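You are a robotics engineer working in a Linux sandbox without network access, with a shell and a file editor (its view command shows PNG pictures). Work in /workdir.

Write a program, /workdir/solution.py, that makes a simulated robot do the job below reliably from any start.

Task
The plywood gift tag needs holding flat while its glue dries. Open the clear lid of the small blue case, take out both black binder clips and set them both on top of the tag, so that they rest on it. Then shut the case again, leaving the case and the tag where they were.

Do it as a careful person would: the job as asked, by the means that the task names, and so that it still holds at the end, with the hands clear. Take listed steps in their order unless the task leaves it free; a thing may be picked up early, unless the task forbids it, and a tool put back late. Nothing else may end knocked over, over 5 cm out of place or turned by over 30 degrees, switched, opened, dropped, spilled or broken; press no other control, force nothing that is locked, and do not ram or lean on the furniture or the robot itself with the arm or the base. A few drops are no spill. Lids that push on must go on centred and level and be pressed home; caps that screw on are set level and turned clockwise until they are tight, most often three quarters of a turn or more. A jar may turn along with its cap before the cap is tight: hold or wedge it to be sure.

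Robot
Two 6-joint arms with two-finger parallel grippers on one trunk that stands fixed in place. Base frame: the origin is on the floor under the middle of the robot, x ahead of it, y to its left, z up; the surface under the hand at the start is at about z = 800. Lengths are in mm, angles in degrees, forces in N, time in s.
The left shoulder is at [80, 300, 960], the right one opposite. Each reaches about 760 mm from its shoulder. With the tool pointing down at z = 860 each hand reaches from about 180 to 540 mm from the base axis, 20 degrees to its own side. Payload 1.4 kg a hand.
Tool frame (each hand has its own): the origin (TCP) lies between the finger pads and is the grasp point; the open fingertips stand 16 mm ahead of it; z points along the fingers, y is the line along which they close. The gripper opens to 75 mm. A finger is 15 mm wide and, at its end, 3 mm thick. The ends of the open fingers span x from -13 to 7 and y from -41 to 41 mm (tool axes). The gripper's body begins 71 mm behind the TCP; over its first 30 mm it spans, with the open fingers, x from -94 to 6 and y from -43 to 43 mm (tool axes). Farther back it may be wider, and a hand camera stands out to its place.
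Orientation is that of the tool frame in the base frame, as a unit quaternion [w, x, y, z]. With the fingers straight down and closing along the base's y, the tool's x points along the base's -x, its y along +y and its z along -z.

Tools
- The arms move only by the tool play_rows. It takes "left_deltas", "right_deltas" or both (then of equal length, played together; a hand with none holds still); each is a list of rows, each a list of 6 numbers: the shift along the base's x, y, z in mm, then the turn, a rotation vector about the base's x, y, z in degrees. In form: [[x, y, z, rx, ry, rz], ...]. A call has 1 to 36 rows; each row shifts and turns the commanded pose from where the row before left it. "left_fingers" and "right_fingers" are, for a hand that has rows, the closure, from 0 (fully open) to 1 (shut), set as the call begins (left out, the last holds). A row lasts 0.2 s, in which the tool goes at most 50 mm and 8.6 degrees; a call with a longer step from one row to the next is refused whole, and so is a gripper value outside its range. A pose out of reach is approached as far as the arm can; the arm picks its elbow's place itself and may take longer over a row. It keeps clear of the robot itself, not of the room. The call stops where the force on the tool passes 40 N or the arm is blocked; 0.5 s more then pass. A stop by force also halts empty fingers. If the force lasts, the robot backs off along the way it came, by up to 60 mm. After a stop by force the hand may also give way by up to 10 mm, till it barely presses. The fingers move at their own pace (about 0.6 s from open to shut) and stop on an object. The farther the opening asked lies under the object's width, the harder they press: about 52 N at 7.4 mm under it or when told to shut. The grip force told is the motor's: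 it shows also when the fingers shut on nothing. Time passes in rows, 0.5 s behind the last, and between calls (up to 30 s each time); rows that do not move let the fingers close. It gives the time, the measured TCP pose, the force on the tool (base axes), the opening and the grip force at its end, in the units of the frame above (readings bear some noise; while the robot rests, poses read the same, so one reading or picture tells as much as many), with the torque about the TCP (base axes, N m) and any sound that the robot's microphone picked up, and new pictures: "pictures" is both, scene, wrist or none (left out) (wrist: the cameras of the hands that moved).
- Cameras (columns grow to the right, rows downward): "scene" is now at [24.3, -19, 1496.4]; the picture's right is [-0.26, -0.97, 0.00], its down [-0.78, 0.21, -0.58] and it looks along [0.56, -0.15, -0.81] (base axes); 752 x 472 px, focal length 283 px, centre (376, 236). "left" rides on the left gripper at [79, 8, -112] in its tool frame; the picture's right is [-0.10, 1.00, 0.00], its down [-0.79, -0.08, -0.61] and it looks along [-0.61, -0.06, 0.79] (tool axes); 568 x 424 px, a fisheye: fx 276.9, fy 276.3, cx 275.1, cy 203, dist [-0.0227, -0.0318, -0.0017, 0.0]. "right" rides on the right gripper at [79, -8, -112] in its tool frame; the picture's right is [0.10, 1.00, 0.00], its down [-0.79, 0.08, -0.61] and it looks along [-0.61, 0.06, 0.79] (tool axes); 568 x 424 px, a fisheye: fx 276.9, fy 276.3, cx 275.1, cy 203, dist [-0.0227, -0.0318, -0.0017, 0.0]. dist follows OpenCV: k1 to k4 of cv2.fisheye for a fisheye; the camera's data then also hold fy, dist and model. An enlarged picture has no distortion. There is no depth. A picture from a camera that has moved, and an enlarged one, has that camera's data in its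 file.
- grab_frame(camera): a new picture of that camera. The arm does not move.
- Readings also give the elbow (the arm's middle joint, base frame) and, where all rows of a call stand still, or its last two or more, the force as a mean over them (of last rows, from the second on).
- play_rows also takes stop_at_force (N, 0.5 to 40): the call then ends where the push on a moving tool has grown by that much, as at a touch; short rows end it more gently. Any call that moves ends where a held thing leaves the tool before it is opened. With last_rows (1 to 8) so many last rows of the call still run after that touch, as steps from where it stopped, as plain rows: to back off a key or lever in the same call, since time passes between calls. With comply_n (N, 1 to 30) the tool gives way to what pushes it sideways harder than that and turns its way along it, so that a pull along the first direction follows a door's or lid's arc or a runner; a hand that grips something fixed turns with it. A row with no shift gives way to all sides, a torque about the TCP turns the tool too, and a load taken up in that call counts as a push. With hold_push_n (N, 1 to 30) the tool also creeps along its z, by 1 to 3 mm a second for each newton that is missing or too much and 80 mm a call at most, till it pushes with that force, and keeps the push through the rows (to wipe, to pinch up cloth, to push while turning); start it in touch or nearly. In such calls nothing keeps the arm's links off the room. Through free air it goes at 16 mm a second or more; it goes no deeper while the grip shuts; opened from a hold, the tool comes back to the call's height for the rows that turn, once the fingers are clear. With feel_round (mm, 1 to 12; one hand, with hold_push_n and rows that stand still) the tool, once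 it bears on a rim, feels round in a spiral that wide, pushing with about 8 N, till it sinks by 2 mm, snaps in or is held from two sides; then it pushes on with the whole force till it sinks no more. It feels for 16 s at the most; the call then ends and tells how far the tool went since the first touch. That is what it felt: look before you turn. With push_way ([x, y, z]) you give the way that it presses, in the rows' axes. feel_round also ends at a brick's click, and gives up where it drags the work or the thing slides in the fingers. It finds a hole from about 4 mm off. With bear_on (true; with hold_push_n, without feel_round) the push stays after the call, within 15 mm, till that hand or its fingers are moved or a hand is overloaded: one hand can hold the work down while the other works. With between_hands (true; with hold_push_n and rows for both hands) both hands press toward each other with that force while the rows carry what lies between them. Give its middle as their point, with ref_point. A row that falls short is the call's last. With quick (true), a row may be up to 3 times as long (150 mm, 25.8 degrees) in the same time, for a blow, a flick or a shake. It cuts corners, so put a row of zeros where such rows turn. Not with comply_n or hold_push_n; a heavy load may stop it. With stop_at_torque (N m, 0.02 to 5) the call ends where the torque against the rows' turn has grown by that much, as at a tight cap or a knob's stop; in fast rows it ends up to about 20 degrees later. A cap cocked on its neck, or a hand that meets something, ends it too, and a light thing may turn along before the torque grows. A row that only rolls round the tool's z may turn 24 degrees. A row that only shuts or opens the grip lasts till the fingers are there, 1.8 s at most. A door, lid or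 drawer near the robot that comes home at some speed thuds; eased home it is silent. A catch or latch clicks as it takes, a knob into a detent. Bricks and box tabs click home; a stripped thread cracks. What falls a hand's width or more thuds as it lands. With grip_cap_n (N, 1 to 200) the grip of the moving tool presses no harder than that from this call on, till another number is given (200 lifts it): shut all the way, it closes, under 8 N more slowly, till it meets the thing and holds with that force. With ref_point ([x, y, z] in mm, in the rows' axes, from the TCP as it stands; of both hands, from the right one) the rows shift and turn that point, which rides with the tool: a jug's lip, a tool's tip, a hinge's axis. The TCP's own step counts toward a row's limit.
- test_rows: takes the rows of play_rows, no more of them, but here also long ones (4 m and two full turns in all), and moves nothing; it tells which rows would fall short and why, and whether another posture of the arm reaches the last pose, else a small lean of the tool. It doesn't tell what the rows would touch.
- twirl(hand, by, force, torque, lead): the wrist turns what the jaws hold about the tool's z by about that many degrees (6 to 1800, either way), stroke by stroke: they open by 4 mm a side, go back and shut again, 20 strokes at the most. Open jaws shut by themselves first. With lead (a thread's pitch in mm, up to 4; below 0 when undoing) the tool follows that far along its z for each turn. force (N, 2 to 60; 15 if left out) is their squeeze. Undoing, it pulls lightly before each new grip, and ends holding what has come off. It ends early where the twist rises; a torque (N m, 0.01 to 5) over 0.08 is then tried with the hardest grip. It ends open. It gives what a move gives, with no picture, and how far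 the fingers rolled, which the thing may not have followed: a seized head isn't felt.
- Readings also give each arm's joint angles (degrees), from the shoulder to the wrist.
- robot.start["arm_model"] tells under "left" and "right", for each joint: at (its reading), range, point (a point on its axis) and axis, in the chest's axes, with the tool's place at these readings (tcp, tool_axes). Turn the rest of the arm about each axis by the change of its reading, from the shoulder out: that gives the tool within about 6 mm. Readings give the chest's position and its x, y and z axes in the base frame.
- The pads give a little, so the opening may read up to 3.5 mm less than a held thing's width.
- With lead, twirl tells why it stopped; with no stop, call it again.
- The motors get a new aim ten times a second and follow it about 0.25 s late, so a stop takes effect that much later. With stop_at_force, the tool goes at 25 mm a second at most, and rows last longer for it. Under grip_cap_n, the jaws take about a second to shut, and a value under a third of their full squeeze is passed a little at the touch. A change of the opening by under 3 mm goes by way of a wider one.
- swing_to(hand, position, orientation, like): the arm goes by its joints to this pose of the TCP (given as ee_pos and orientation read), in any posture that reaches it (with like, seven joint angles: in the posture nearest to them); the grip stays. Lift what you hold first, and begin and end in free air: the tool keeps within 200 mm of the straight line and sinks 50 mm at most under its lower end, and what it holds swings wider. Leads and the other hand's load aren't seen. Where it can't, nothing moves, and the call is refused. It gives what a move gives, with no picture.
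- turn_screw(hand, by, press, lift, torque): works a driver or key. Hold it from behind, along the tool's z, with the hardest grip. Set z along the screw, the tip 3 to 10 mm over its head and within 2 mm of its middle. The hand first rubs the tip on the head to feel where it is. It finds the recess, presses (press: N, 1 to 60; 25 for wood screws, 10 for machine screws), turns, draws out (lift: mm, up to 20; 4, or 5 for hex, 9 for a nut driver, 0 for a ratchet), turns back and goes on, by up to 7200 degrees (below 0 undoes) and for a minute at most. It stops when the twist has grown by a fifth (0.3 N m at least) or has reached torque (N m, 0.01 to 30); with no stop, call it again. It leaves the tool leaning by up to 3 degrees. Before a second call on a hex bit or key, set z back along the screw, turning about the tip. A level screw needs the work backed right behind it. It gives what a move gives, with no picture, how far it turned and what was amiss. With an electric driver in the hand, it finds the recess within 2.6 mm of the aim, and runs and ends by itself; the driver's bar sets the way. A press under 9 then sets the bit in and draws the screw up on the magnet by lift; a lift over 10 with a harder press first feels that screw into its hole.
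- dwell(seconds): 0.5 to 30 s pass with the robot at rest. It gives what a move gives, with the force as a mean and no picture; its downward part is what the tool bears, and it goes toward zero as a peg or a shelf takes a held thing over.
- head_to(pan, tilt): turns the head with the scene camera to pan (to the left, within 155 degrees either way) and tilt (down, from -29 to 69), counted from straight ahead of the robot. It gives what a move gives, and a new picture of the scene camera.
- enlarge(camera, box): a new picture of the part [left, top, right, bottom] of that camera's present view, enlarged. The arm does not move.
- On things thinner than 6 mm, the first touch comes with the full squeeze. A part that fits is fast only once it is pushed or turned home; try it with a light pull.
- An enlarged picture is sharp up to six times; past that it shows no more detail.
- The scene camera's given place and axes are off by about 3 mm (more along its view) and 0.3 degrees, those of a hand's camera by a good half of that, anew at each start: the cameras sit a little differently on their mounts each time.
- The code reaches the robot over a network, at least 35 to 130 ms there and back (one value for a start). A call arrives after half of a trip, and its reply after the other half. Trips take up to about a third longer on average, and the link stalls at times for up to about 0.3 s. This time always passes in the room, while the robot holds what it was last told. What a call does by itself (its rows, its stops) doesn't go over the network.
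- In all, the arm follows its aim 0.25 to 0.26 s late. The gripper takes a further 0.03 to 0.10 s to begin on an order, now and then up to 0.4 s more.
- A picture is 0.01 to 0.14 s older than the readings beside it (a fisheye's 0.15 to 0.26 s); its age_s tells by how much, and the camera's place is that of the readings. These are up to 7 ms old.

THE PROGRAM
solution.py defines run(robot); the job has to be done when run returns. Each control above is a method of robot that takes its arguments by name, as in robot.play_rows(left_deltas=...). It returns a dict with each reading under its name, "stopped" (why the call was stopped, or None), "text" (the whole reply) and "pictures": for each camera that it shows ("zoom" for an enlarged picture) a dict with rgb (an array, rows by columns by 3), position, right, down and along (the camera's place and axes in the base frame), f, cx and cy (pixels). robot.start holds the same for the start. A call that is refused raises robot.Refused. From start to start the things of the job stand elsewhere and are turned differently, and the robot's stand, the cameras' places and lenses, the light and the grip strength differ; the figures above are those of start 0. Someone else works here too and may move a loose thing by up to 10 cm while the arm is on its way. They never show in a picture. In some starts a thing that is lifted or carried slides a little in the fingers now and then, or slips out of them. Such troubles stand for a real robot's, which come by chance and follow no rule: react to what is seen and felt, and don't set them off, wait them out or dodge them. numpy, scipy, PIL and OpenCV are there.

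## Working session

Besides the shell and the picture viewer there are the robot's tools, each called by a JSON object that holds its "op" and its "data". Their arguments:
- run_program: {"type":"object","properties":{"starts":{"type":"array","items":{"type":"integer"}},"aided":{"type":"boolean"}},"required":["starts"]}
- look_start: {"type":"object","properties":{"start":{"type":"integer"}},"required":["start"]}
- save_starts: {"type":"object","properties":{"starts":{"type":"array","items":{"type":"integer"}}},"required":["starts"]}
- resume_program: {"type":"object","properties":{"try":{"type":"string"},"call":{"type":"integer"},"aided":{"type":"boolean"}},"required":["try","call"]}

Start 0 reads:
time: 0.0
left_ee_pos: [397.7, 300.2, 885.3]
left_orientation: [0.002, 0.004, 1.0, 0.004]
left_force: [0.0, -0.4, 0.2]
left_moment: [0.02, -0.02, -0.01]
left_grip_width: 75.0
left_grip_force: 0.1
left_joint angles: [0.3, 26.6, 0.0, 93.3, 59.9, 90.5, -0.3]
left_elbow: [198.0, 299.0, 1195.9]
right_ee_pos: [398.0, -300.7, 884.7]
right_orientation: [0.003, 0.0, 1.0, 0.003]
right_force: [-0.2, -0.6, 0.3]
right_moment: [0.0, 0.0, 0.02]
right_grip_width: 75.0
right_grip_force: 0.1
right_joint angles: [-0.3, 26.7, 0.0, 93.3, 59.7, 89.7, -0.2]
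right_elbow: [199.1, -301.0, 1196.0]
chest position: [0.1, 0.0, 960.0]
chest axes: [[1.0, 0.0, 0.0], [0.0, 1.0, 0.0], [0.0, 0.0, 1.0]]
head pan, tilt: [-15.1, 54.3]
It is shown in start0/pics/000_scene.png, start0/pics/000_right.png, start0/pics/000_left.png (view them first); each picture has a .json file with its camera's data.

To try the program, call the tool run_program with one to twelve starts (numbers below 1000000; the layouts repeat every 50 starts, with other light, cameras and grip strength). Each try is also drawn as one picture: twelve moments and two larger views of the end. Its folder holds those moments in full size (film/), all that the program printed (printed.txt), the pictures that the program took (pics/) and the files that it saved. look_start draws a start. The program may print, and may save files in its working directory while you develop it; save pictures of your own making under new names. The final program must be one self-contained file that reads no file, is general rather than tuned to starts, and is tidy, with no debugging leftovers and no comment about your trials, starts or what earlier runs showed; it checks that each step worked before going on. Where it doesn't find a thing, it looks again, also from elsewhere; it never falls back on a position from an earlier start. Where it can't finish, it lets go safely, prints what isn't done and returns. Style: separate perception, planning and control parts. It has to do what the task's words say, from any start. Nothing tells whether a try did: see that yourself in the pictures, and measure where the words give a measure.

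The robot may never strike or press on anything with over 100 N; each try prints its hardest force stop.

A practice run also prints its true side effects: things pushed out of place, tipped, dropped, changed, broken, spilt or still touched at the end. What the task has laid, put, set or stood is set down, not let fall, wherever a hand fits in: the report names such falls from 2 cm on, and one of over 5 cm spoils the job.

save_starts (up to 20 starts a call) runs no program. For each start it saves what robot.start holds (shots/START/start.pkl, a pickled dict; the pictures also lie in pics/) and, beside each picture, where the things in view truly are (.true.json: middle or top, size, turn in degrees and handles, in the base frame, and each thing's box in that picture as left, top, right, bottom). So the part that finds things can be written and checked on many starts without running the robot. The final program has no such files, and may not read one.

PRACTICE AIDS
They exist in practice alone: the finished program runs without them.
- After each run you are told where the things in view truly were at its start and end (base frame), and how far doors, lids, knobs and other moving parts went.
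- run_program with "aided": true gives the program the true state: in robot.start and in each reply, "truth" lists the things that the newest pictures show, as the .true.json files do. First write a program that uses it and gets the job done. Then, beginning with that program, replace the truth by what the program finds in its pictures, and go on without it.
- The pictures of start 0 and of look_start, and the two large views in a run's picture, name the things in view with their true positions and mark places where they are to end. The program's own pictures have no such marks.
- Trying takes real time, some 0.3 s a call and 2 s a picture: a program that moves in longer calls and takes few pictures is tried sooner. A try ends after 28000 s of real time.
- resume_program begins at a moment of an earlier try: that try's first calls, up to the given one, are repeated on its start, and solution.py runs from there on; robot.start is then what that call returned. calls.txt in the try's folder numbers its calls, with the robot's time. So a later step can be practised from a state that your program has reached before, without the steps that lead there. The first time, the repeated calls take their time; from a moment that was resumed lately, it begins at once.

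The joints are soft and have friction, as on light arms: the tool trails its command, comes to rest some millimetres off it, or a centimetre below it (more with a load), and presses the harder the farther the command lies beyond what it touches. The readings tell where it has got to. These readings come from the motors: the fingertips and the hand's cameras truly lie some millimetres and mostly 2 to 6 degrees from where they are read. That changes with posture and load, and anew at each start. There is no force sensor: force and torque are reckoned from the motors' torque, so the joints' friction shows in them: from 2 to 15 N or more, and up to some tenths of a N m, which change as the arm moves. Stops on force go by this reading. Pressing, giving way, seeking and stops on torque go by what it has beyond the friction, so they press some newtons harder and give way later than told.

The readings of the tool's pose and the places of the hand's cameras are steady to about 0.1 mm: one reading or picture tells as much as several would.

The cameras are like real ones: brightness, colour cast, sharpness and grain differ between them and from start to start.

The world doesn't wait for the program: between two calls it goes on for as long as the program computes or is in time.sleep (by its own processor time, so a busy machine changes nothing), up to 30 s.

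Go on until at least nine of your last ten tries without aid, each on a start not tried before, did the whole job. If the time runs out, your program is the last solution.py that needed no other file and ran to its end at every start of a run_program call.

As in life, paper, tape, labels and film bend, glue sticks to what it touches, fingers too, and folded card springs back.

```bash
cd /workdir; ls -laR . | head -50; cat start0/pics/*.json; nproc; free -g; python3 -c "import cv2, scipy, numpy; print(cv2.__version__, scipy.__version__, numpy.__version__)"
```

```text
.:
total 16
drwxr-xr-x  4 agent agent 4096 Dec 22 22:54 .
drwxr-xr-x 22 root  root  4096 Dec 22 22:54 ..
drwxr-xr-x  2 agent agent 4096 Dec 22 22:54 pics
drwxr-xr-x  3 agent agent 4096 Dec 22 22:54 start0

./pics:
total 8
drwxr-xr-x 2 agent agent 4096 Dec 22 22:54 .
drwxr-xr-x 4 agent agent 4096 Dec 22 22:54 ..

./start0:
total 12
drwxr-xr-x 3 agent agent 4096 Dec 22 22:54 .
drwxr-xr-x 4 agent agent 4096 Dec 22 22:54 ..
drwxr-xr-x 2 agent agent 4096 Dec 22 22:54 pics

./start0/pics:
total 1168
drwxr-xr-x 2 agent agent   4096 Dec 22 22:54 .
drwxr-xr-x 3 agent agent   4096 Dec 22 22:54 ..
-rw-r--r-- 1 agent agent    271 Jan  1  1970 000_left.json
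-rw-r--r-- 1 agent agent 354874 Jan  1  1970 000_left.png
-rw-r--r-- 1 agent agent    271 Jan  1  1970 000_right.json
-rw-r--r-- 1 agent agent 344415 Jan  1  1970 000_right.png
-rw-r--r-- 1 agent agent    195 Jan  1  1970 000_scene.json
-rw-r--r-- 1 agent agent 470771 Jan  1  1970 000_scene.png
{"position": [318.3, 307.5, 997.3], "right": [0.1065, 0.9942, 0.0106], "down": [0.7832, -0.0904, 0.6151], "along": [0.6125, -0.0572, -0.7884], "f": 276.9, "cx": 275.1, "cy": 203.0, "fy": 276.3, "dist": [-0.0227, -0.0318, -0.0017, 0.0], "model": "fisheye", "age_s": 0.231}{"position": [317.9, -309.3, 996.9], "right": [-0.0971, 0.9953, 0.0063], "down": [0.7839, 0.0725, 0.6166], "along": [0.6133, 0.0648, -0.7872], "f": 276.9, "cx": 275.1, "cy": 203.0, "fy": 276.3, "dist": [-0.0227, -0.0318, -0.0017, 0.0], "model": "fisheye", "age_s": 0.171}{"position": [24.3, -19.0, 1496.4], "right": [-0.2603, -0.9655, 0.0], "down": [-0.7843, 0.2115, -0.5832], "along": [0.5631, -0.1518, -0.8123], "f": 283.1, "cx": 376.0, "cy": 236.0, "age_s": 0.03}2
               total        used        free      shared  buff/cache   available
Mem:               3           0           3           0           0           3
Swap:              0           0           0
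4.12.0 1.16.1 2.3.5
```

View /workdir/start0/pics/000_scene.png

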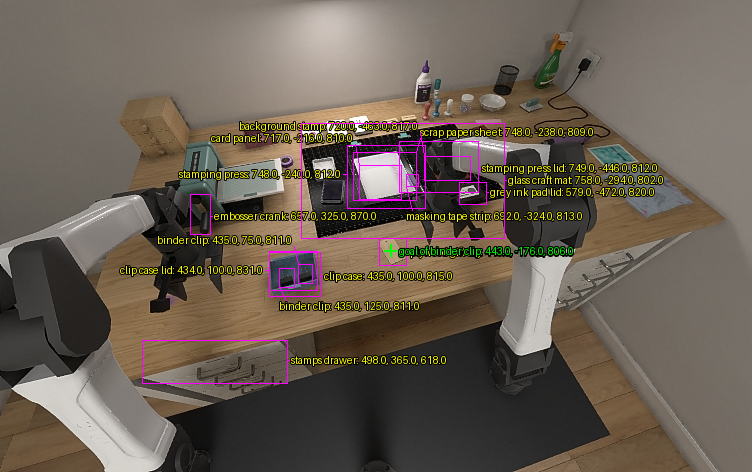

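View /workdir/start0/pics/000_right.png

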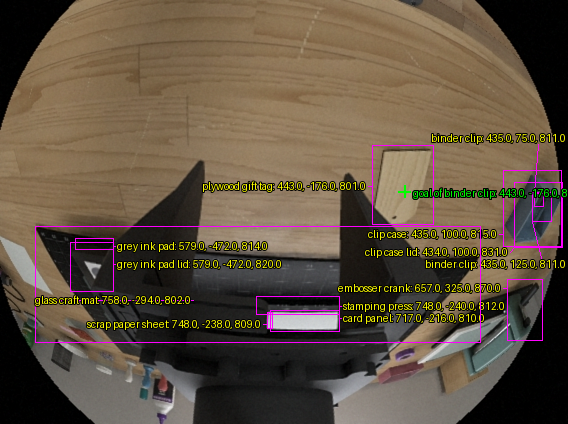

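View /workdir/start0/pics/000_left.png

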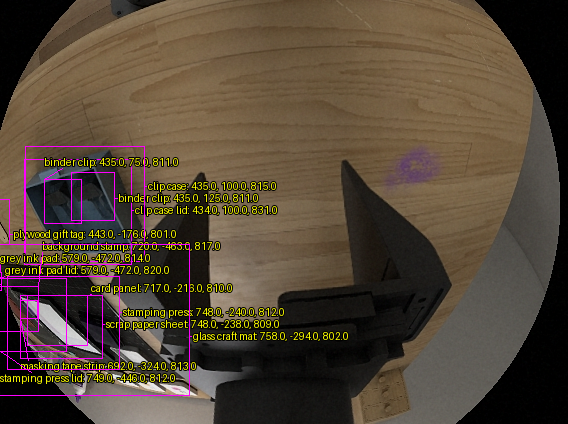

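{"op": "save_starts", "data": {"starts": [0,1,2,3,4,5,6,7,8,9,10,11,12,13,14,15,16,17,18,19]}}

```text
shots/0: start.pkl, pics/000_scene.true.json, pics/000_right.true.json, pics/000_left.true.json
shots/1: start.pkl, pics/000_scene.true.json, pics/000_right.true.json, pics/000_left.true.json
shots/2: start.pkl, pics/000_scene.true.json, pics/000_right.true.json, pics/000_left.true.json
shots/3: start.pkl, pics/000_scene.true.json, pics/000_right.true.json, pics/000_left.true.json
shots/4: start.pkl, pics/000_scene.true.json, pics/000_right.true.json, pics/000_left.true.json
shots/5: start.pkl, pics/000_scene.true.json, pics/000_right.true.json, pics/000_left.true.json
shots/6: start.pkl, pics/000_scene.true.json, pics/000_right.true.json, pics/000_left.true.json
shots/7: start.pkl, pics/000_scene.true.json, pics/000_right.true.json, pics/000_left.true.json
shots/8: start.pkl, pics/000_scene.true.json, pics/000_right.true.json, pics/000_left.true.json
shots/9: start.pkl, pics/000_scene.true.json, pics/000_right.true.json, pics/000_left.true.json
shots/10: start.pkl, pics/000_scene.true.json, pics/000_right.true.json, pics/000_left.true.json
shots/11: start.pkl, pics/000_scene.true.json, pics/000_right.true.json, pics/000_left.true.json
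shots/12: start.pkl, pics/000_scene.true.json, pics/000_right.true.json, pics/000_left.true.json
shots/13: start.pkl, pics/000_scene.true.json, pics/000_right.true.json, pics/000_left.true.json
shots/14: start.pkl, pics/000_scene.true.json, pics/000_right.true.json, pics/000_left.true.json
shots/15: start.pkl, pics/000_scene.true.json, pics/000_right.true.json, pics/000_left.true.json
shots/16: start.pkl, pics/000_scene.true.json, pics/000_right.true.json, pics/000_left.true.json
shots/17: start.pkl, pics/000_scene.true.json, pics/000_right.true.json, pics/000_left.true.json
shots/18: start.pkl, pics/000_scene.true.json, pics/000_right.true.json, pics/000_left.true.json
shots/19: start.pkl, pics/000_scene.true.json, pics/000_right.true.json, pics/000_left.true.json
```

```bash
cd /workdir; ls -R shots/0; python3 -c "
import json
print(json.dumps(json.load(open('shots/0/pics/000_scene.true.json'))))
import pickle
d=pickle.load(open('shots/0/start.pkl','rb'))
for k,v in d.items():
    if k!='pictures': print(k,':',v)
for k,v in d['pictures'].items():
    print(k,{a:(b if a!='rgb' else b.shape) for a,b in v.items()})
"
```

```text
shots/0:
pics
start.pkl

shots/0/pics:
000_left.json
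000_left.png
000_left.true.json
000_right.json
000_right.png
000_right.true.json
000_scene.json
000_scene.png
000_scene.true.json
{"time_s": 0.0, "things": [{"name": "clip case lid", "centre": [434.0, 100.0, 831.0], "handles": [[384.0, 100.0, 831.0]], "moves": "turns", "axis": [0.0, 1.0, 0.0], "pivot": [481.0, 100.0, 831.0], "now": -0.0, "shut_open": [0.0, 120.0], "box": [269, 251, 317, 290]}, {"name": "binder clip", "centre": [435.0, 125.0, 811.0], "size": [32.0, 53.0, 17.0], "yaw": -85.0, "tilt": 0, "foot_top_z": [802.0, 819.0], "box": [279, 268, 294, 287]}, {"name": "plywood gift tag", "centre": [443.0, -176.0, 801.0], "size": [84.0, 48.0, 3.0], "yaw": -169.0, "tilt": 0, "foot_top_z": [800.0, 803.0], "box": [379, 238, 406, 265]}, {"name": "binder clip", "centre": [435.0, 75.0, 811.0], "size": [32.0, 53.0, 17.0], "yaw": -85.0, "tilt": 0, "foot_top_z": [802.0, 819.0], "box": [298, 264, 312, 283]}, {"name": "clip case", "centre": [435.0, 100.0, 815.0], "size": [120.0, 90.0, 30.0], "yaw": -90.0, "tilt": 0, "foot_top_z": [800.0, 830.0], "box": [269, 252, 320, 296]}, {"name": "grey ink pad lid", "centre": [579.0, -472.0, 820.0], "size": [75.0, 105.0, 13.0], "yaw": 2.0, "tilt": 0, "foot_top_z": [813.0, 826.0], "box": [459, 182, 486, 204]}, {"name": "grey ink pad", "centre": [579.0, -472.0, 814.0], "size": [74.0, 104.0, 18.0], "yaw": 2.0, "tilt": 0, "foot_top_z": [805.0, 823.0]}, {"name": "embosser crank", "centre": [657.0, 325.0, 870.0], "handles": [[640.0, 325.0, 854.0]], "moves": "turns", "axis": [1.0, 0.0, 0.0], "pivot": [800.0, 325.0, 912.0], "now": 0.0, "shut_open": [0.0, 360.0], "box": [190, 194, 210, 234]}, {"name": "stamps drawer", "centre": [498.0, 365.0, 618.0], "handles": [[281.0, 365.0, 632.0]], "moves": "slides", "axis": [-1.0, 0.0, 0.0], "now": 0.0, "shut_open":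 [0.0, 340.0], "box": [142, 340, 287, 383]}, {"name": "masking tape strip", "centre": [692.0, -324.0, 813.0], "size": [24.0, 49.0, 6.0], "yaw": -90.0, "tilt": 0, "foot_top_z": [810.0, 816.0], "box": [406, 174, 418, 186]}, {"name": "card panel", "centre": [717.0, -216.0, 810.0], "corners": [[789.0, -269.0, 810.0], [787.0, -160.0, 810.0], [646.0, -163.0, 810.0], [648.0, -272.0, 810.0]], "top_z": 810.0, "own_corners": [[646.0, -163.0, 810.0], [648.0, -272.0, 810.0], [789.0, -269.0, 810.0], [787.0, -160.0, 810.0]], "lies_open": 1.0, "box": [359, 165, 401, 199]}, {"name": "scrap paper sheet", "centre": [748.0, -238.0, 809.0], "corners": [[857.0, -320.0, 809.0], [856.0, -154.0, 809.0], [639.0, -156.0, 809.0], [640.0, -321.0, 809.0]], "top_z": 809.0, "own_corners": [[639.0, -156.0, 809.0], [640.0, -321.0, 809.0], [857.0, -320.0, 809.0], [856.0, -154.0, 809.0]], "lies_open": 1.0, "box": [353, 152, 416, 200]}, {"name": "stamping press", "centre": [748.0, -240.0, 812.0], "size": [209.0, 257.0, 15.0], "yaw": -90.0, "tilt": 0, "foot_top_z": [805.0, 820.0], "box": [347, 145, 425, 208]}, {"name": "background stamp", "centre": [720.0, -463.0, 817.0], "size": [112.0, 147.0, 6.0], "yaw": -89.0, "tilt": 1, "foot_top_z": [813.0, 821.0], "box": [424, 156, 470, 180]}, {"name": "glass craft mat", "centre": [758.0, -294.0, 802.0], "size": [635.0, 434.0, 5.0], "yaw": -90.0, "tilt": 0, "foot_top_z": [800.0, 805.0], "box": [301, 123, 504, 238]}, {"name": "stamping press lid", "centre": [749.0, -446.0, 812.0], "handles": [[749.0, -550.0, 810.0]], "moves": "turns", "axis": [1.0, 0.01, 0.0], "pivot": [639.0, -341.0, 816.0], "now": 181.0, "shut_open": [0.0, 181.0], "box": [399, 141, 478, 192]}]}
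stopped : None
text : time: 0.0
left_ee_pos: [397.7, 300.2, 885.3]
left_orientation: [0.002, 0.004, 1.0, 0.004]
left_force: [0.0, -0.4, 0.2]
left_moment: [0.02, -0.02, -0.01]
left_grip_width: 75.0
left_grip_force: 0.1
left_joint angles: [0.3, 26.6, 0.0, 93.3, 59.9, 90.5, -0.3]
left_elbow: [198.0, 299.0, 1195.9]
right_ee_pos: [398.0, -300.7, 884.7]
right_orientation: [0.003, 0.0, 1.0, 0.003]
right_force: [-0.2, -0.6, 0.3]
right_moment: [0.0, 0.0, 0.02]
right_grip_width: 75.0
right_grip_force: 0.1
right_joint angles: [-0.3, 26.7, 0.0, 93.3, 59.7, 89.7, -0.2]
right_elbow: [199.1, -301.0, 1196.0]
chest position: [0.1, 0.0, 960.0]
chest axes: [[1.0, 0.0, 0.0], [0.0, 1.0, 0.0], [0.0, 0.0, 1.0]]
head pan, tilt: [-15.1, 54.3]
time : 0.0
left_ee_pos : [397.7, 300.2, 885.3]
left_orientation : [0.002, 0.004, 1.0, 0.004]
left_force : [0.0, -0.4, 0.2]
left_moment : [0.02, -0.02, -0.01]
left_grip_width : 75.0
left_grip_force : 0.1
left_joint angles : [0.3, 26.6, 0.0, 93.3, 59.9, 90.5, -0.3]
left_elbow : [198.0, 299.0, 1195.9]
right_ee_pos : [398.0, -300.7, 884.7]
right_orientation : [0.003, 0.0, 1.0, 0.003]
right_force : [-0.2, -0.6, 0.3]
right_moment : [0.0, 0.0, 0.02]
right_grip_width : 75.0
right_grip_force : 0.1
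right_joint angles : [-0.3, 26.7, 0.0, 93.3, 59.7, 89.7, -0.2]
right_elbow : [199.1, -301.0, 1196.0]
chest position : [0.1, 0.0, 960.0]
chest axes : [[1.0, 0.0, 0.0], [0.0, 1.0, 0.0], [0.0, 0.0, 1.0]]
head pan, tilt : [-15.1, 54.3]
arm_model : {'left': {'at': [0.27, 26.63, 0.0, 93.27, 59.86, 90.54, -0.26], 'range': [[-148.0, 173.0], [-88.0, 118.0], [0.0, 0.0], [2.0, 175.0], [-88.0, 88.0], [2.0, 178.0], [-118.0, 118.0]], 'point': [[60.0, 300.0, -40.9], [80.0, 299.9, 0.0], [80.0, 299.9, 0.0], [198.3, 299.3, 236.0], [440.6, 298.2, 165.9], [480.4, 298.0, 92.1], [441.1, 298.5, 56.6]], 'axis': [[0.0, 0.0, -1.0], [0.0048, 1.0, 0.0], [0.0, 0.0, 0.0], [0.0048, 1.0, 0.0], [0.0048, 1.0, 0.0], [1.0, -0.0048, 0.0043], [-0.0043, -0.0094, 0.9999]], 'slides': [False, False, False, False, False, False, False], 'tcp': [397.7, 300.2, -74.6], 'tool_axes': [[-0.9999, 0.0093, -0.0043], [0.0093, 0.9999, 0.0095], [0.0043, 0.0094, -0.9999]]}, 'right': {'at': [-0.28, 26.74, 0.0, 93.27, 59.73, 89.67, -0.23], 'range': [[-148.0, 173.0], [-88.0, 118.0], [0.0, 0.0], [2.0, 175.0], [-88.0, 88.0], [2.0, 178.0], [-118.0, 118.0]], 'point': [[60.0, -300.0, -40.9], [80.0, -300.1, 0.0], [80.0, -300.1, 0.0], [198.8, -300.6, 235.8], [441.0, -301.8, 165.2], [480.8, -302.0, 91.3], [441.5, -301.6, 55.9]], 'axis': [[0.0, 0.0, 1.0], [0.0048, 1.0, 0.0], [0.0, 0.0, 0.0], [0.0048, 1.0, 0.0], [0.0048, 1.0, 0.0], [-1.0, 0.0048, -0.0046], [0.0046, 0.0057, -1.0]], 'slides': [False, False, False, False, False, False, False], 'tcp': [398.1, -300.8, -75.3], 'tool_axes': [[-1.0, 0.0007, -0.0046], [0.0007, 1.0, 0.0057], [0.0046, 0.0057, -1.0]]}}
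scene {'position': array([  24.3,  -19. , 1496.4]), 'right': array([-0.2603, -0.9655,  0.    ]), 'down': array([-0.7843,  0.2115, -0.5832]), 'along': array([ 0.5631, -0.1518, -0.8123]), 'f': 283.1, 'cx': 376.0, 'cy': 236.0, 'age_s': 0.03, 'rgb': (472, 752, 3)}
right {'position': array([ 317.9, -309.3,  996.9]), 'right': array([-0.0971,  0.9953,  0.0063]), 'down': array([0.7839, 0.0725, 0.6166]), 'along': array([ 0.6133,  0.0648, -0.7872]), 'f': 276.9, 'cx': 275.1, 'cy': 203.0, 'fy': 276.3, 'dist': array([-0.0227, -0.0318, -0.0017,  0.    ]), 'model': 'fisheye', 'age_s': 0.171, 'rgb': (424, 568, 3)}
left {'position': array([318.3, 307.5, 997.3]), 'right': array([0.1065, 0.9942, 0.0106]), 'down': array([ 0.7832, -0.0904,  0.6151]), 'along': array([ 0.6125, -0.0572, -0.7884]), 'f': 276.9, 'cx': 275.1, 'cy': 203.0, 'fy': 276.3, 'dist': array([-0.0227, -0.0318, -0.0017,  0.    ]), 'model': 'fisheye', 'age_s': 0.231, 'rgb': (424, 568, 3)}
```

{"op": "save_starts", "data": {"starts": [20,21,22,23,24,25,26,27,28,29,30,31,32,33,34]}}

```text
shots/20: start.pkl, pics/000_scene.true.json, pics/000_right.true.json, pics/000_left.true.json
shots/21: start.pkl, pics/000_scene.true.json, pics/000_right.true.json, pics/000_left.true.json
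shots/22: start.pkl, pics/000_scene.true.json, pics/000_right.true.json, pics/000_left.true.json
shots/23: start.pkl, pics/000_scene.true.json, pics/000_right.true.json, pics/000_left.true.json
shots/24: start.pkl, pics/000_scene.true.json, pics/000_right.true.json, pics/000_left.true.json
shots/25: start.pkl, pics/000_scene.true.json, pics/000_right.true.json, pics/000_left.true.json
shots/26: start.pkl, pics/000_scene.true.json, pics/000_right.true.json, pics/000_left.true.json
shots/27: start.pkl, pics/000_scene.true.json, pics/000_right.true.json, pics/000_left.true.json
shots/28: start.pkl, pics/000_scene.true.json, pics/000_right.true.json, pics/000_left.true.json
shots/29: start.pkl, pics/000_scene.true.json, pics/000_right.true.json, pics/000_left.true.json
shots/30: start.pkl, pics/000_scene.true.json, pics/000_right.true.json, pics/000_left.true.json
shots/31: start.pkl, pics/000_scene.true.json, pics/000_right.true.json, pics/000_left.true.json
shots/32: start.pkl, pics/000_scene.true.json, pics/000_right.true.json, pics/000_left.true.json
shots/33: start.pkl, pics/000_scene.true.json, pics/000_right.true.json, pics/000_left.true.json
shots/34: start.pkl, pics/000_scene.true.json, pics/000_right.true.json, pics/000_left.true.json
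```

```bash
cd /workdir; cat > tab.py <<'E'
import json,pickle,glob,sys
for s in sorted(int(p.split('/')[1]) for p in glob.glob('shots/*/start.pkl')):
    T=json.load(open(f'shots/{s}/pics/000_scene.true.json'))['things']
    d=pickle.load(open(f'shots/{s}/start.pkl','rb'))
    out=[]
    for t in T:
        n=t['name']
        if n=='clip case': out.append(f"case {t['centre']} {t['size']} {t['yaw']}")
        if n=='clip case lid': out.append(f"lid h{t['handles'][0]} p{t['pivot']} {t['now']} {t['shut_open']}")
        if n=='binder clip': out.append(f"clip {t['centre']} {t['size']} {t['yaw']}")
        if 'tag' in n: out.append(f"tag {t['centre']} {t['size']} {t['yaw']}")
    print(s,d['head pan, tilt'],d['left_ee_pos'],' | '.join(sorted(out)).replace('.0',''))
E
python3 tab.py
```

```text
0 [-15.1, 54.3] [397.7, 300.2, 885.3] case [435, 100, 815] [120, 90, 30] -90 | clip [435, 125, 811] [32, 53, 17] -85 | clip [435, 75, 811] [32, 53, 17] -85 | lid h[384, 100, 831] p[481, 100, 831] -0 [0, 120] | tag [443, -176, 801] [84, 48, 3] -169
1 [-7.3, 52.9] [396.4, 299.0, 885.1] case [535, 100, 815] [120, 90, 30] -90 | clip [535, 125, 811] [32, 53, 17] -85 | clip [535, 75, 811] [32, 53, 17] -85 | lid h[484, 100, 831] p[581, 100, 831] -0 [0, 120] | tag [460, -156, 801] [84, 48, 3] -79
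2 [1.9, 51.0] [398.0, 299.5, 884.8] case [535, 150, 815] [120, 90, 30] -90 | clip [535, 125, 811] [32, 53, 17] -85 | clip [535, 175, 811] [32, 53, 17] -85 | lid h[484, 150, 831] p[581, 150, 831] -0 [0, 120] | tag [452, -107, 801] [84, 48, 3] -18
3 [18.4, 48.6] [394.0, 302.8, 890.9] case [435, 100, 815] [120, 90, 30] -90 | clip [435, 125, 811] [32, 53, 17] -85 | clip [435, 75, 811] [32, 53, 17] -85 | lid h[384, 100, 831] p[481, 100, 831] -0 [0, 120] | tag [479, -23, 801] [84, 48, 3] 60
4 [1.7, 42.5] [398.6, 298.6, 885.8] case [535, 150, 815] [120, 90, 30] -90 | clip [535, 125, 811] [32, 53, 17] -85 | clip [535, 175, 811] [32, 53, 17] -85 | lid h[484, 150, 831] p[581, 150, 831] -0 [0, 120] | tag [531, -106, 801] [84, 48, 3] 86
5 [12.1, 63.6] [396.8, 298.4, 884.8] case [535, 50, 815] [120, 90, 30] -90 | clip [535, 25, 811] [32, 53, 17] -85 | clip [535, 75, 811] [32, 53, 17] -85 | lid h[484, 50, 831] p[581, 50, 831] -0 [0, 120] | tag [472, -72, 801] [84, 48, 3] -166
6 [-14.3, 60.1] [395.2, 298.7, 886.3] case [535, 100, 815] [120, 90, 30] -90 | clip [535, 125, 811] [32, 53, 17] -85 | clip [535, 75, 811] [32, 53, 17] -85 | lid h[484, 100, 831] p[581, 100, 831] -0 [0, 120] | tag [416, -90, 801] [84, 48, 3] 132
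7 [2.2, 61.3] [398.5, 300.8, 884.7] case [485, 50, 815] [120, 90, 30] -90 | clip [485, 25, 811] [32, 53, 17] -85 | clip [485, 75, 811] [32, 53, 17] -85 | lid h[434, 50, 831] p[531, 50, 831] -0 [0, 120] | tag [511, -111, 801] [84, 48, 3] -37
8 [11.2, 58.2] [396.2, 297.8, 890.7] case [535, 150, 815] [120, 90, 30] -90 | clip [535, 125, 811] [32, 53, 17] -85 | clip [535, 175, 811] [32, 53, 17] -85 | lid h[484, 150, 831] p[581, 150, 831] -0 [0, 120] | tag [485, -19, 801] [84, 48, 3] 158
9 [-2.5, 47.0] [397.6, 299.5, 883.9] case [485, 50, 815] [120, 90, 30] -90 | clip [485, 25, 811] [32, 53, 17] -85 | clip [485, 75, 811] [32, 53, 17] -85 | lid h[434, 50, 831] p[531, 50, 831] -0 [0, 120] | tag [440, -151, 801] [84, 48, 3] 0
10 [-8.1, 51.3] [396.8, 300.4, 885.1] case [535, 50, 815] [120, 90, 30] -90 | clip [535, 25, 811] [32, 53, 17] -85 | clip [535, 75, 811] [32, 53, 17] -85 | lid h[484, 50, 831] p[581, 50, 831] -0 [0, 120] | tag [582, -125, 801] [84, 48, 3] 55
11 [4.5, 44.8] [397.8, 298.9, 885.7] case [435, 100, 815] [120, 90, 30] -90 | clip [435, 125, 811] [32, 53, 17] -85 | clip [435, 75, 811] [32, 53, 17] -85 | lid h[384, 100, 831] p[481, 100, 831] -0 [0, 120] | tag [444, -195, 801] [84, 48, 3] -134
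12 [-20.0, 55.1] [394.5, 297.6, 884.8] case [435, 100, 815] [120, 90, 30] -90 | clip [435, 125, 811] [32, 53, 17] -85 | clip [435, 75, 811] [32, 53, 17] -85 | lid h[384, 100, 831] p[481, 100, 831] -0 [0, 120] | tag [354, -186, 801] [84, 48, 3] 116
13 [-2.6, 49.5] [397.4, 301.8, 886.0] case [535, 150, 815] [120, 90, 30] -90 | clip [535, 125, 811] [32, 53, 17] -85 | clip [535, 175, 811] [32, 53, 17] -85 | lid h[484, 150, 831] p[581, 150, 831] -0 [0, 120] | tag [504, -4, 801] [84, 48, 3] 6
14 [0.6, 48.9] [396.0, 297.3, 885.5] case [535, 100, 815] [120, 90, 30] -90 | clip [535, 125, 811] [32, 53, 17] -85 | clip [535, 75, 811] [32, 53, 17] -85 | lid h[484, 100, 831] p[581, 100, 831] -0 [0, 120] | tag [472, -119, 801] [84, 48, 3] 158
15 [14.2, 62.3] [396.8, 303.2, 885.9] case [485, 50, 815] [120, 90, 30] -90 | clip [485, 25, 811] [32, 53, 17] -85 | clip [485, 75, 811] [32, 53, 17] -85 | lid h[434, 50, 831] p[531, 50, 831] -0 [0, 120] | tag [465, -182, 801] [84, 48, 3] 135
16 [19.9, 63.1] [397.5, 298.0, 885.2] case [435, 150, 815] [120, 90, 30] -90 | clip [435, 125, 811] [32, 53, 17] -85 | clip [435, 175, 811] [32, 53, 17] -85 | lid h[384, 150, 831] p[481, 150, 831] -0 [0, 120] | tag [413, -173, 801] [84, 48, 3] 4
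17 [14.4, 61.7] [398.9, 297.6, 885.0] case [485, 50, 815] [120, 90, 30] -90 | clip [485, 25, 811] [32, 53, 17] -85 | clip [485, 75, 811] [32, 53, 17] -85 | lid h[434, 50, 831] p[531, 50, 831] -0 [0, 120] | tag [496, -114, 801] [84, 48, 3] -67
18 [-17.2, 52.8] [396.9, 301.0, 885.4] case [535, 100, 815] [120, 90, 30] -90 | clip [535, 125, 811] [32, 53, 17] -85 | clip [535, 75, 811] [32, 53, 17] -85 | lid h[484, 100, 831] p[581, 100, 831] -0 [0, 120] | tag [470, -125, 801] [84, 48, 3] 126
19 [-8.5, 59.2] [397.4, 297.6, 884.5] case [535, 100, 815] [120, 90, 30] -90 | clip [535, 125, 811] [32, 53, 17] -85 | clip [535, 75, 811] [32, 53, 17] -85 | lid h[484, 100, 831] p[581, 100, 831] -0 [0, 120] | tag [590, -53, 801] [84, 48, 3] 19
20 [-25.6, 66.3] [397.7, 297.4, 885.1] case [435, 100, 815] [120, 90, 30] -90 | clip [435, 125, 811] [32, 53, 17] -85 | clip [435, 75, 811] [32, 53, 17] -85 | lid h[384, 100, 831] p[481, 100, 831] -0 [0, 120] | tag [364, -92, 801] [84, 48, 3] -78
21 [23.5, 42.7] [396.8, 300.3, 885.0] case [535, 100, 815] [120, 90, 30] -90 | clip [535, 125, 811] [32, 53, 17] -85 | clip [535, 75, 811] [32, 53, 17] -85 | lid h[484, 100, 831] p[581, 100, 831] -0 [0, 120] | tag [573, -59, 801] [84, 48, 3] -14
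22 [8.0, 56.5] [398.5, 300.7, 885.5] case [485, 100, 815] [120, 90, 30] -90 | clip [485, 125, 811] [32, 53, 17] -85 | clip [485, 75, 811] [32, 53, 17] -85 | lid h[434, 100, 831] p[531, 100, 831] -0 [0, 120] | tag [523, -26, 801] [84, 48, 3] -133
23 [-7.0, 51.2] [399.7, 303.3, 885.0] case [535, 50, 815] [120, 90, 30] -90 | clip [535, 25, 811] [32, 53, 17] -85 | clip [535, 75, 811] [32, 53, 17] -85 | lid h[484, 50, 831] p[581, 50, 831] -0 [0, 120] | tag [547, -241, 801] [84, 48, 3] 2
24 [-26.5, 64.0] [396.5, 301.1, 886.2] case [535, 50, 815] [120, 90, 30] -90 | clip [535, 25, 811] [32, 53, 17] -85 | clip [535, 75, 811] [32, 53, 17] -85 | lid h[484, 50, 831] p[581, 50, 831] -0 [0, 120] | tag [482, -211, 801] [84, 48, 3] 165
25 [-3.8, 53.6] [398.8, 300.8, 884.3] case [485, 150, 815] [120, 90, 30] -90 | clip [485, 125, 811] [32, 53, 17] -85 | clip [485, 175, 811] [32, 53, 17] -85 | lid h[434, 150, 831] p[531, 150, 831] -0 [0, 120] | tag [361, -66, 801] [84, 48, 3] 74
26 [-14.2, 49.0] [398.5, 297.6, 886.0] case [485, 150, 815] [120, 90, 30] -90 | clip [485, 125, 811] [32, 53, 17] -85 | clip [485, 175, 811] [32, 53, 17] -85 | lid h[434, 150, 831] p[531, 150, 831] -0 [0, 120] | tag [394, -70, 801] [84, 48, 3] 38
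27 [0.4, 60.0] [398.8, 299.7, 885.3] case [435, 100, 815] [120, 90, 30] -90 | clip [435, 125, 811] [32, 53, 17] -85 | clip [435, 75, 811] [32, 53, 17] -85 | lid h[384, 100, 831] p[481, 100, 831] -0 [0, 120] | tag [367, -69, 801] [84, 48, 3] 33
28 [-15.6, 55.1] [396.5, 297.8, 885.4] case [485, 100, 815] [120, 90, 30] -90 | clip [485, 125, 811] [32, 53, 17] -85 | clip [485, 75, 811] [32, 53, 17] -85 | lid h[434, 100, 831] p[531, 100, 831] -0 [0, 120] | tag [454, -189, 801] [84, 48, 3] -72
29 [17.9, 54.2] [400.5, 301.4, 889.3] case [485, 150, 815] [120, 90, 30] -90 | clip [485, 125, 811] [32, 53, 17] -85 | clip [485, 175, 811] [32, 53, 17] -85 | lid h[434, 150, 831] p[531, 150, 831] -0 [0, 120] | tag [392, -101, 801] [84, 48, 3] -131
30 [11.2, 46.8] [397.1, 302.2, 885.7] case [535, 150, 815] [120, 90, 30] -90 | clip [535, 125, 811] [32, 53, 17] -85 | clip [535, 175, 811] [32, 53, 17] -85 | lid h[484, 150, 831] p[581, 150, 831] -0 [0, 120] | tag [537, -167, 801] [84, 48, 3] -174
31 [-2.1, 66.1] [399.4, 302.5, 886.8] case [435, 150, 815] [120, 90, 30] -90 | clip [435, 125, 811] [32, 53, 17] -85 | clip [435, 175, 811] [32, 53, 17] -85 | lid h[384, 150, 831] p[481, 150, 831] -0 [0, 120] | tag [376, -15, 801] [84, 48, 3] 47
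32 [-7.6, 49.2] [397.4, 297.5, 884.8] case [485, 100, 815] [120, 90, 30] -90 | clip [485, 125, 811] [32, 53, 17] -85 | clip [485, 75, 811] [32, 53, 17] -85 | lid h[434, 100, 831] p[531, 100, 831] -0 [0, 120] | tag [452, -32, 801] [84, 48, 3] 172
33 [10.2, 48.2] [392.8, 299.5, 888.9] case [485, 100, 815] [120, 90, 30] -90 | clip [485, 125, 811] [32, 53, 17] -85 | clip [485, 75, 811] [32, 53, 17] -85 | lid h[434, 100, 831] p[531, 100, 831] -0 [0, 120] | tag [544, -174, 801] [84, 48, 3] -172
34 [18.9, 63.1] [397.0, 299.1, 885.0] case [435, 100, 815] [120, 90, 30] -90 | clip [435, 125, 811] [32, 53, 17] -85 | clip [435, 75, 811] [32, 53, 17] -85 | lid h[384, 100, 831] p[481, 100, 831] -0 [0, 120] | tag [490, -46, 801] [84, 48, 3] 92
```

```bash
cd /workdir; cat > mont.py <<'E'
import json,pickle,glob,sys,cv2,numpy as np
ims=[]
for s in [0,1,2,3,4,5,7,10,19,20,21,31]:
    d=pickle.load(open(f'shots/{s}/start.pkl','rb'))
    im=d['pictures']['scene']['rgb']
    ims.append(cv2.resize(im,(564,354),interpolation=cv2.INTER_AREA))
M=np.vstack([np.hstack(ims[i:i+3]) for i in range(0,12,3)])
cv2.imwrite('m.png',M[...,::-1])
E
python3 mont.py
```

```text
(no output)
```

View /workdir/m.png

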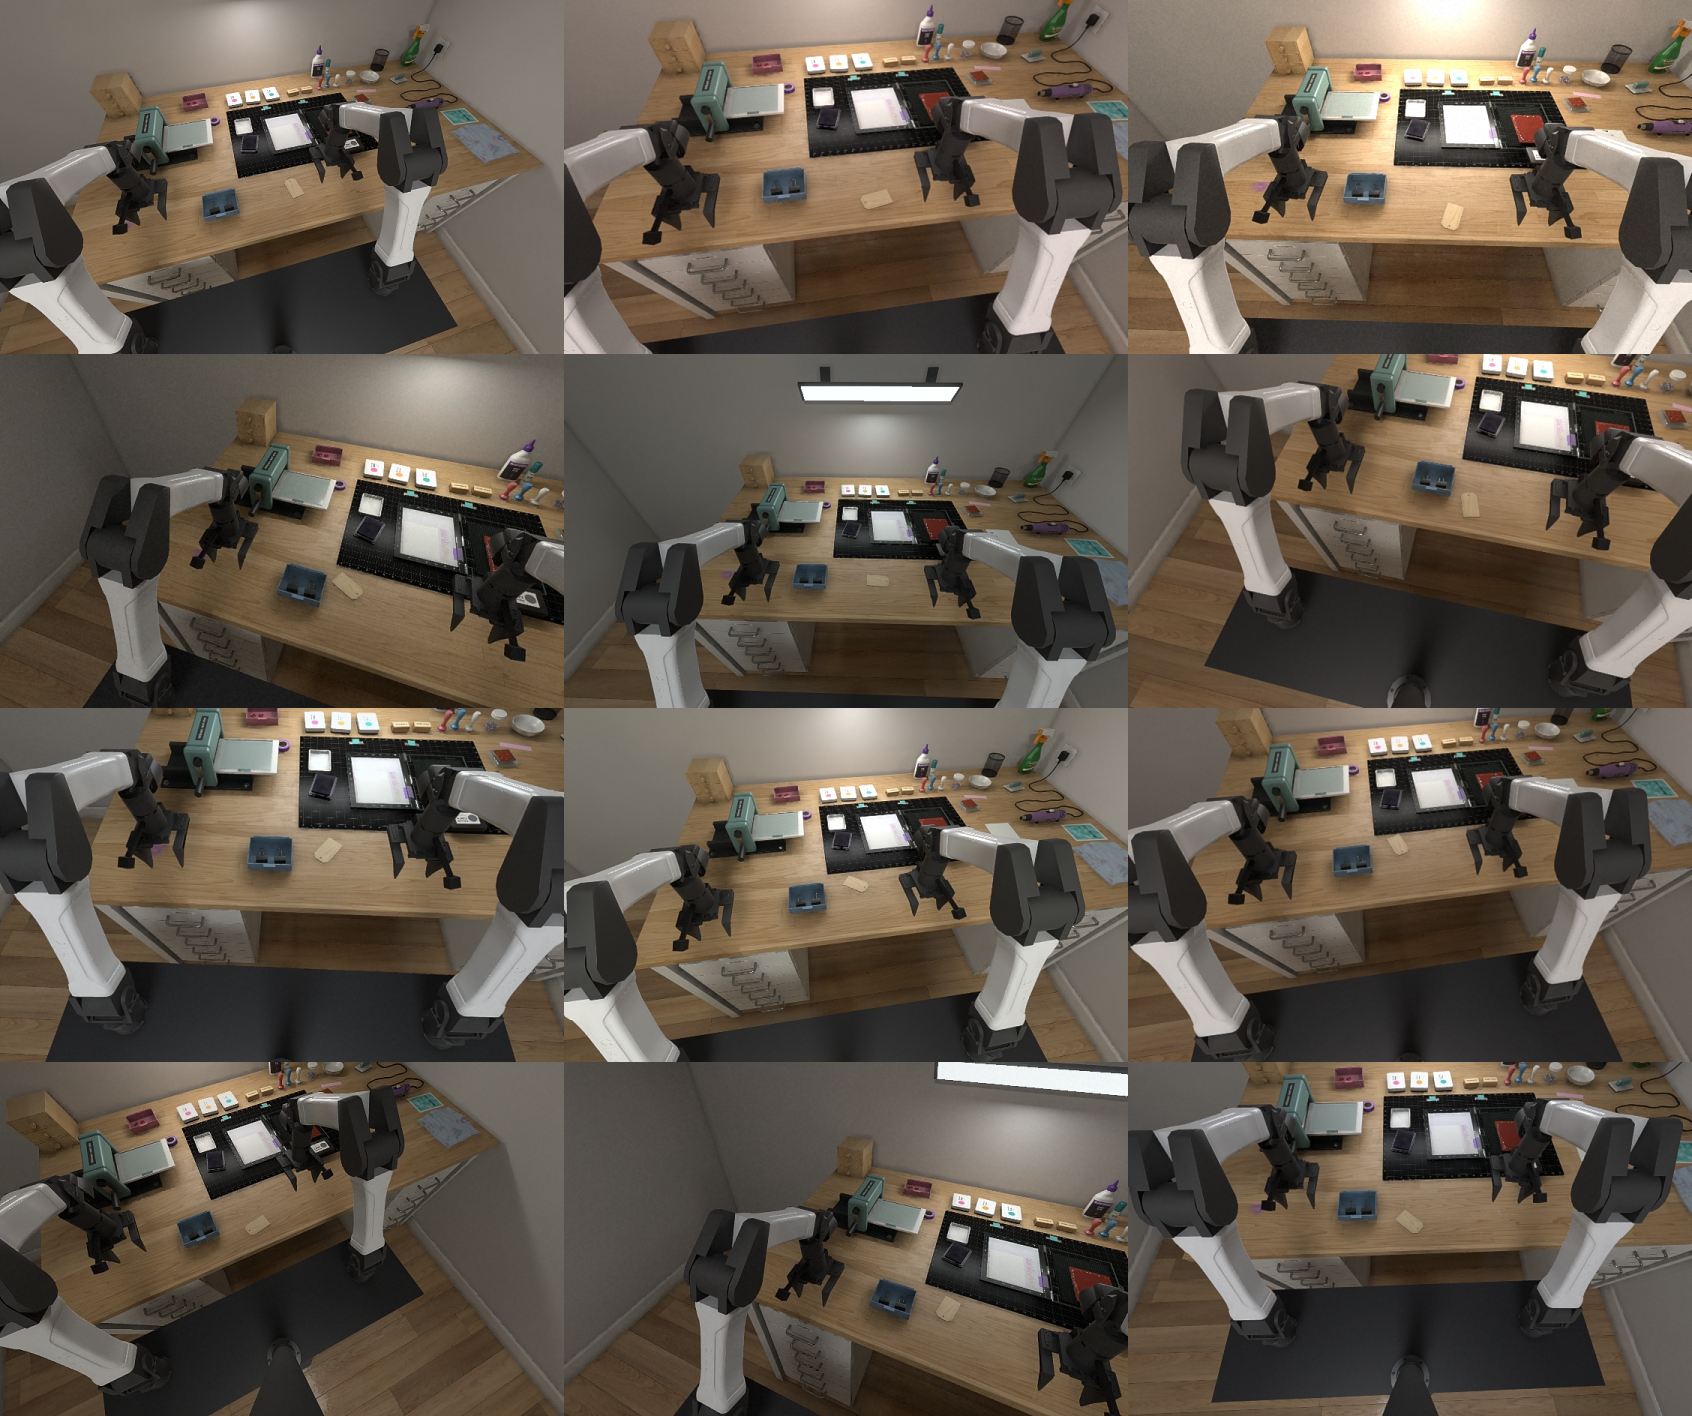

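```bash
cd /workdir; cat > solution.py <<'E'
import numpy as np, pickle
from scipy.spatial.transform import Rotation as R
def run(robot):
    s=robot.start
    print([k for k in s]); 
    r=robot.enlarge(camera='scene',box=[255,240,335,305]); print(r['text']); print({k:v for k,v in r['pictures']['zoom'].items() if k!='rgb'}, r['pictures']['zoom']['rgb'].shape)
    r=robot.enlarge(camera='scene',box=[360,225,430,280])
    r=robot.play_rows(left_deltas=[[0,-25,8,0,0,0]]*8+[[0]*6]*2,pictures='both'); print(r['text'])
    r=robot.enlarge(camera='left',box=[170,80,400,260]); print({k:v for k,v in r['pictures']['zoom'].items() if k!='rgb'}, r['pictures']['zoom']['rgb'].shape)
    r=robot.play_rows(left_deltas=[[-15,0,-10,0,-4,0]]*8+[[0]*6]*2,pictures='both'); print(r['text'])
    r=robot.enlarge(camera='left',box=[170,80,400,260])
    r=robot.play_rows(left_deltas=[[0,0,0,0,0,0]]*4,left_fingers=1,pictures='both'); print(r['text'])
    r=robot.enlarge(camera='left',box=[220,120,340,220])
    print(r.get('truth'))
E
```

```text
(no output)
```

{"op": "run_program", "data": {"starts": [0], "aided": true}}

```text
start 0: the program ran to its end; ended at 7 s after 8 calls; force stops 0; side effects: none; picture: runs/003_start0/film.png
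truly, at the start (base frame, mm): clip case lid middle [434.0, 100.0, 831.0], turned to -0.0 degrees (shut 0.0, open 120.0); binder clip middle [435.0, 125.0, 811.0], turned -85.0 degrees; plywood gift tag middle [443.0, -176.0, 801.0], turned -169.0 degrees; binder clip middle [435.0, 75.0, 811.0], turned -85.0 degrees; clip case middle [435.0, 100.0, 815.0], turned -90.0 degrees; grey ink pad lid middle [579.0, -472.0, 820.0], turned 2.0 degrees; grey ink pad middle [579.0, -472.0, 814.0], turned 2.0 degrees; embosser crank middle [657.0, 325.0, 870.0], turned to 0.0 degrees (shut 0.0, open 360.0); stamps drawer middle [498.0, 365.0, 618.0], slid to 0.0 (shut 0.0, open 340.0); masking tape strip middle [692.0, -324.0, 813.0], turned -90.0 degrees; card panel middle [717.0, -216.0, 810.0], its own corners [[646.0, -163.0, 810.0], [648.0, -272.0, 810.0], [789.0, -269.0, 810.0], [787.0, -160.0, 810.0]], 100% lying open; scrap paper sheet middle [748.0, -238.0, 809.0], its own corners [[639.0, -156.0, 809.0], [640.0, -321.0, 809.0], [857.0, -320.0, 809.0], [856.0, -154.0, 809.0]], 100% lying open; stamping press middle [748.0, -240.0, 812.0], turned -90.0 degrees; background stamp middle [720.0, -463.0, 817.0], turned -89.0 degrees; glass craft mat middle [758.0, -294.0, 802.0], turned -90.0 degrees; stamping press lid middle [749.0, -446.0, 812.0], turned to 181.0 degrees (shut 0.0, open 181.0)
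truly, at the end (base frame, mm): clip case lid middle [434.0, 100.0, 831.0], turned to -0.0 degrees (shut 0.0, open 120.0); binder clip middle [435.0, 125.0, 811.0], turned -85.0 degrees; plywood gift tag middle [443.0, -176.0, 801.0], turned -169.0 degrees; binder clip middle [435.0, 75.0, 811.0], turned -85.0 degrees; clip case middle [435.0, 100.0, 815.0], turned -90.0 degrees; grey ink pad lid middle [579.0, -472.0, 820.0], turned 2.0 degrees; grey ink pad middle [579.0, -472.0, 814.0], turned 2.0 degrees; masking tape strip middle [692.0, -324.0, 813.0], turned -90.0 degrees; hello cling stamp middle [403.0, 273.0, 603.0], turned -83.0 degrees; card panel middle [717.0, -216.0, 810.0], its own corners [[646.0, -163.0, 810.0], [648.0, -272.0, 810.0], [789.0, -269.0, 810.0], [787.0, -160.0, 810.0]], 100% lying open; scrap paper sheet middle [748.0, -238.0, 809.0], its own corners [[639.0, -156.0, 809.0], [640.0, -321.0, 809.0], [857.0, -320.0, 809.0], [856.0, -154.0, 809.0]], 100% lying open; stamping press middle [748.0, -240.0, 812.0], turned -90.0 degrees; background stamp middle [720.0, -463.0, 817.0], turned -89.0 degrees; leaf cling stamp middle [395.0, 337.0, 603.0], turned -87.0 degrees; glass craft mat middle [758.0, -294.0, 802.0], turned -90.0 degrees; stamping press lid middle [749.0, -446.0, 812.0], turned to 181.0 degrees (shut 0.0, open 181.0)
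truly, parts that move: clip case lid turns from 0 (shut) to 120 (open) degrees: -0 at the start, -0 to -0 on the way, -0 at the end; embosser crank turns from 0 (shut) to 360 (open) degrees: 0 at the start, 0 to 0 on the way, 0 at the end; stamps drawer slides from 0 (shut) to 340 (open) mm: 0 at the start, 0 to 0 on the way, 0 at the end; stamping press lid turns from 0 (shut) to 181 (open) degrees: 181 at the start, 181 to 181 on the way, 181 at the end
85.0, 'tilt': 0, 'foot_top_z': [802.0, 819.0]}, {'name': 'plywood gift tag', 'centre': [443.0, -176.0, 801.0], 'size': [84.0, 48.0, 3.0], 'yaw': -169.0, 'tilt': 0, 'foot_top_z': [800.0, 803.0]}, {'name': 'binder clip', 'centre': [435.0, 75.0, 811.0], 'size': [32.0, 53.0, 17.0], 'yaw': -85.0, 'tilt': 0, 'foot_top_z': [802.0, 819.0]}, {'name': 'clip case', 'centre': [435.0, 100.0, 815.0], 'size': [120.0, 90.0, 30.0], 'yaw': -90.0, 'tilt': 0, 'foot_top_z': [800.0, 830.0]}, {'name': 'grey ink pad lid', 'centre': [579.0, -472.0, 820.0], 'size': [75.0, 105.0, 13.0], 'yaw': 2.0, 'tilt': 0, 'foot_top_z': [813.0, 826.0]}, {'name': 'grey ink pad', 'centre': [579.0, -472.0, 814.0], 'size': [74.0, 104.0, 18.0], 'yaw': 2.0, 'tilt': 0, 'foot_top_z': [805.0, 823.0]}, {'name': 'masking tape strip', 'centre': [692.0, -324.0, 813.0], 'size': [24.0, 49.0, 6.0], 'yaw': -90.0, 'tilt': 0, 'foot_top_z': [810.0, 816.0]}, {'name': 'hello cling stamp', 'centre': [403.0, 273.0, 603.0], 'size': [66.0, 26.0, 6.0], 'yaw': -83.0, 'tilt': 0, 'foot_top_z': [600.0, 606.0]}, {'name': 'card panel', 'centre': [717.0, -216.0, 810.0], 'corners': [[789.0, -269.0, 810.0], [787.0, -160.0, 810.0], [646.0, -163.0, 810.0], [648.0, -272.0, 810.0]], 'top_z': 810.0, 'own_corners': [[646.0, -163.0, 810.0], [648.0, -272.0, 810.0], [789.0, -269.0, 810.0], [787.0, -160.0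, 810.0]], 'lies_open': 1.0}, {'name': 'scrap paper sheet', 'centre': [748.0, -238.0, 809.0], 'corners': [[857.0, -320.0, 809.0], [856.0, -154.0, 809.0], [639.0, -156.0, 809.0], [640.0, -321.0, 809.0]], 'top_z': 809.0, 'own_corners': [[639.0, -156.0, 809.0], [640.0, -321.0, 809.0], [857.0, -320.0, 809.0], [856.0, -154.0, 809.0]], 'lies_open': 1.0}, {'name': 'stamping press', 'centre': [748.0, -240.0, 812.0], 'size': [209.0, 257.0, 15.0], 'yaw': -90.0, 'tilt': 0, 'foot_top_z': [805.0, 820.0]}, {'name': 'background stamp', 'centre': [720.0, -463.0, 817.0], 'size': [112.0, 147.0, 6.0], 'yaw': -89.0, 'tilt': 1, 'foot_top_z': [813.0, 821.0]}, {'name': 'leaf cling stamp', 'centre': [395.0, 337.0, 603.0], 'size': [34.0, 66.0, 6.0], 'yaw': -87.0, 'tilt': 0, 'foot_top_z': [600.0, 606.0]}, {'name': 'glass craft mat', 'centre': [758.0, -294.0, 802.0], 'size': [635.0, 434.0, 5.0], 'yaw': -90.0, 'tilt': 0, 'foot_top_z': [800.0, 805.0]}, {'name': 'stamping press lid', 'centre': [749.0, -446.0, 812.0], 'handles': [[749.0, -550.0, 810.0]], 'moves': 'turns', 'axis': [1.0, 0.01, 0.0], 'pivot': [639.0, -341.0, 816.0], 'now': 181.0, 'shut_open': [0.0, 181.0]}]
```

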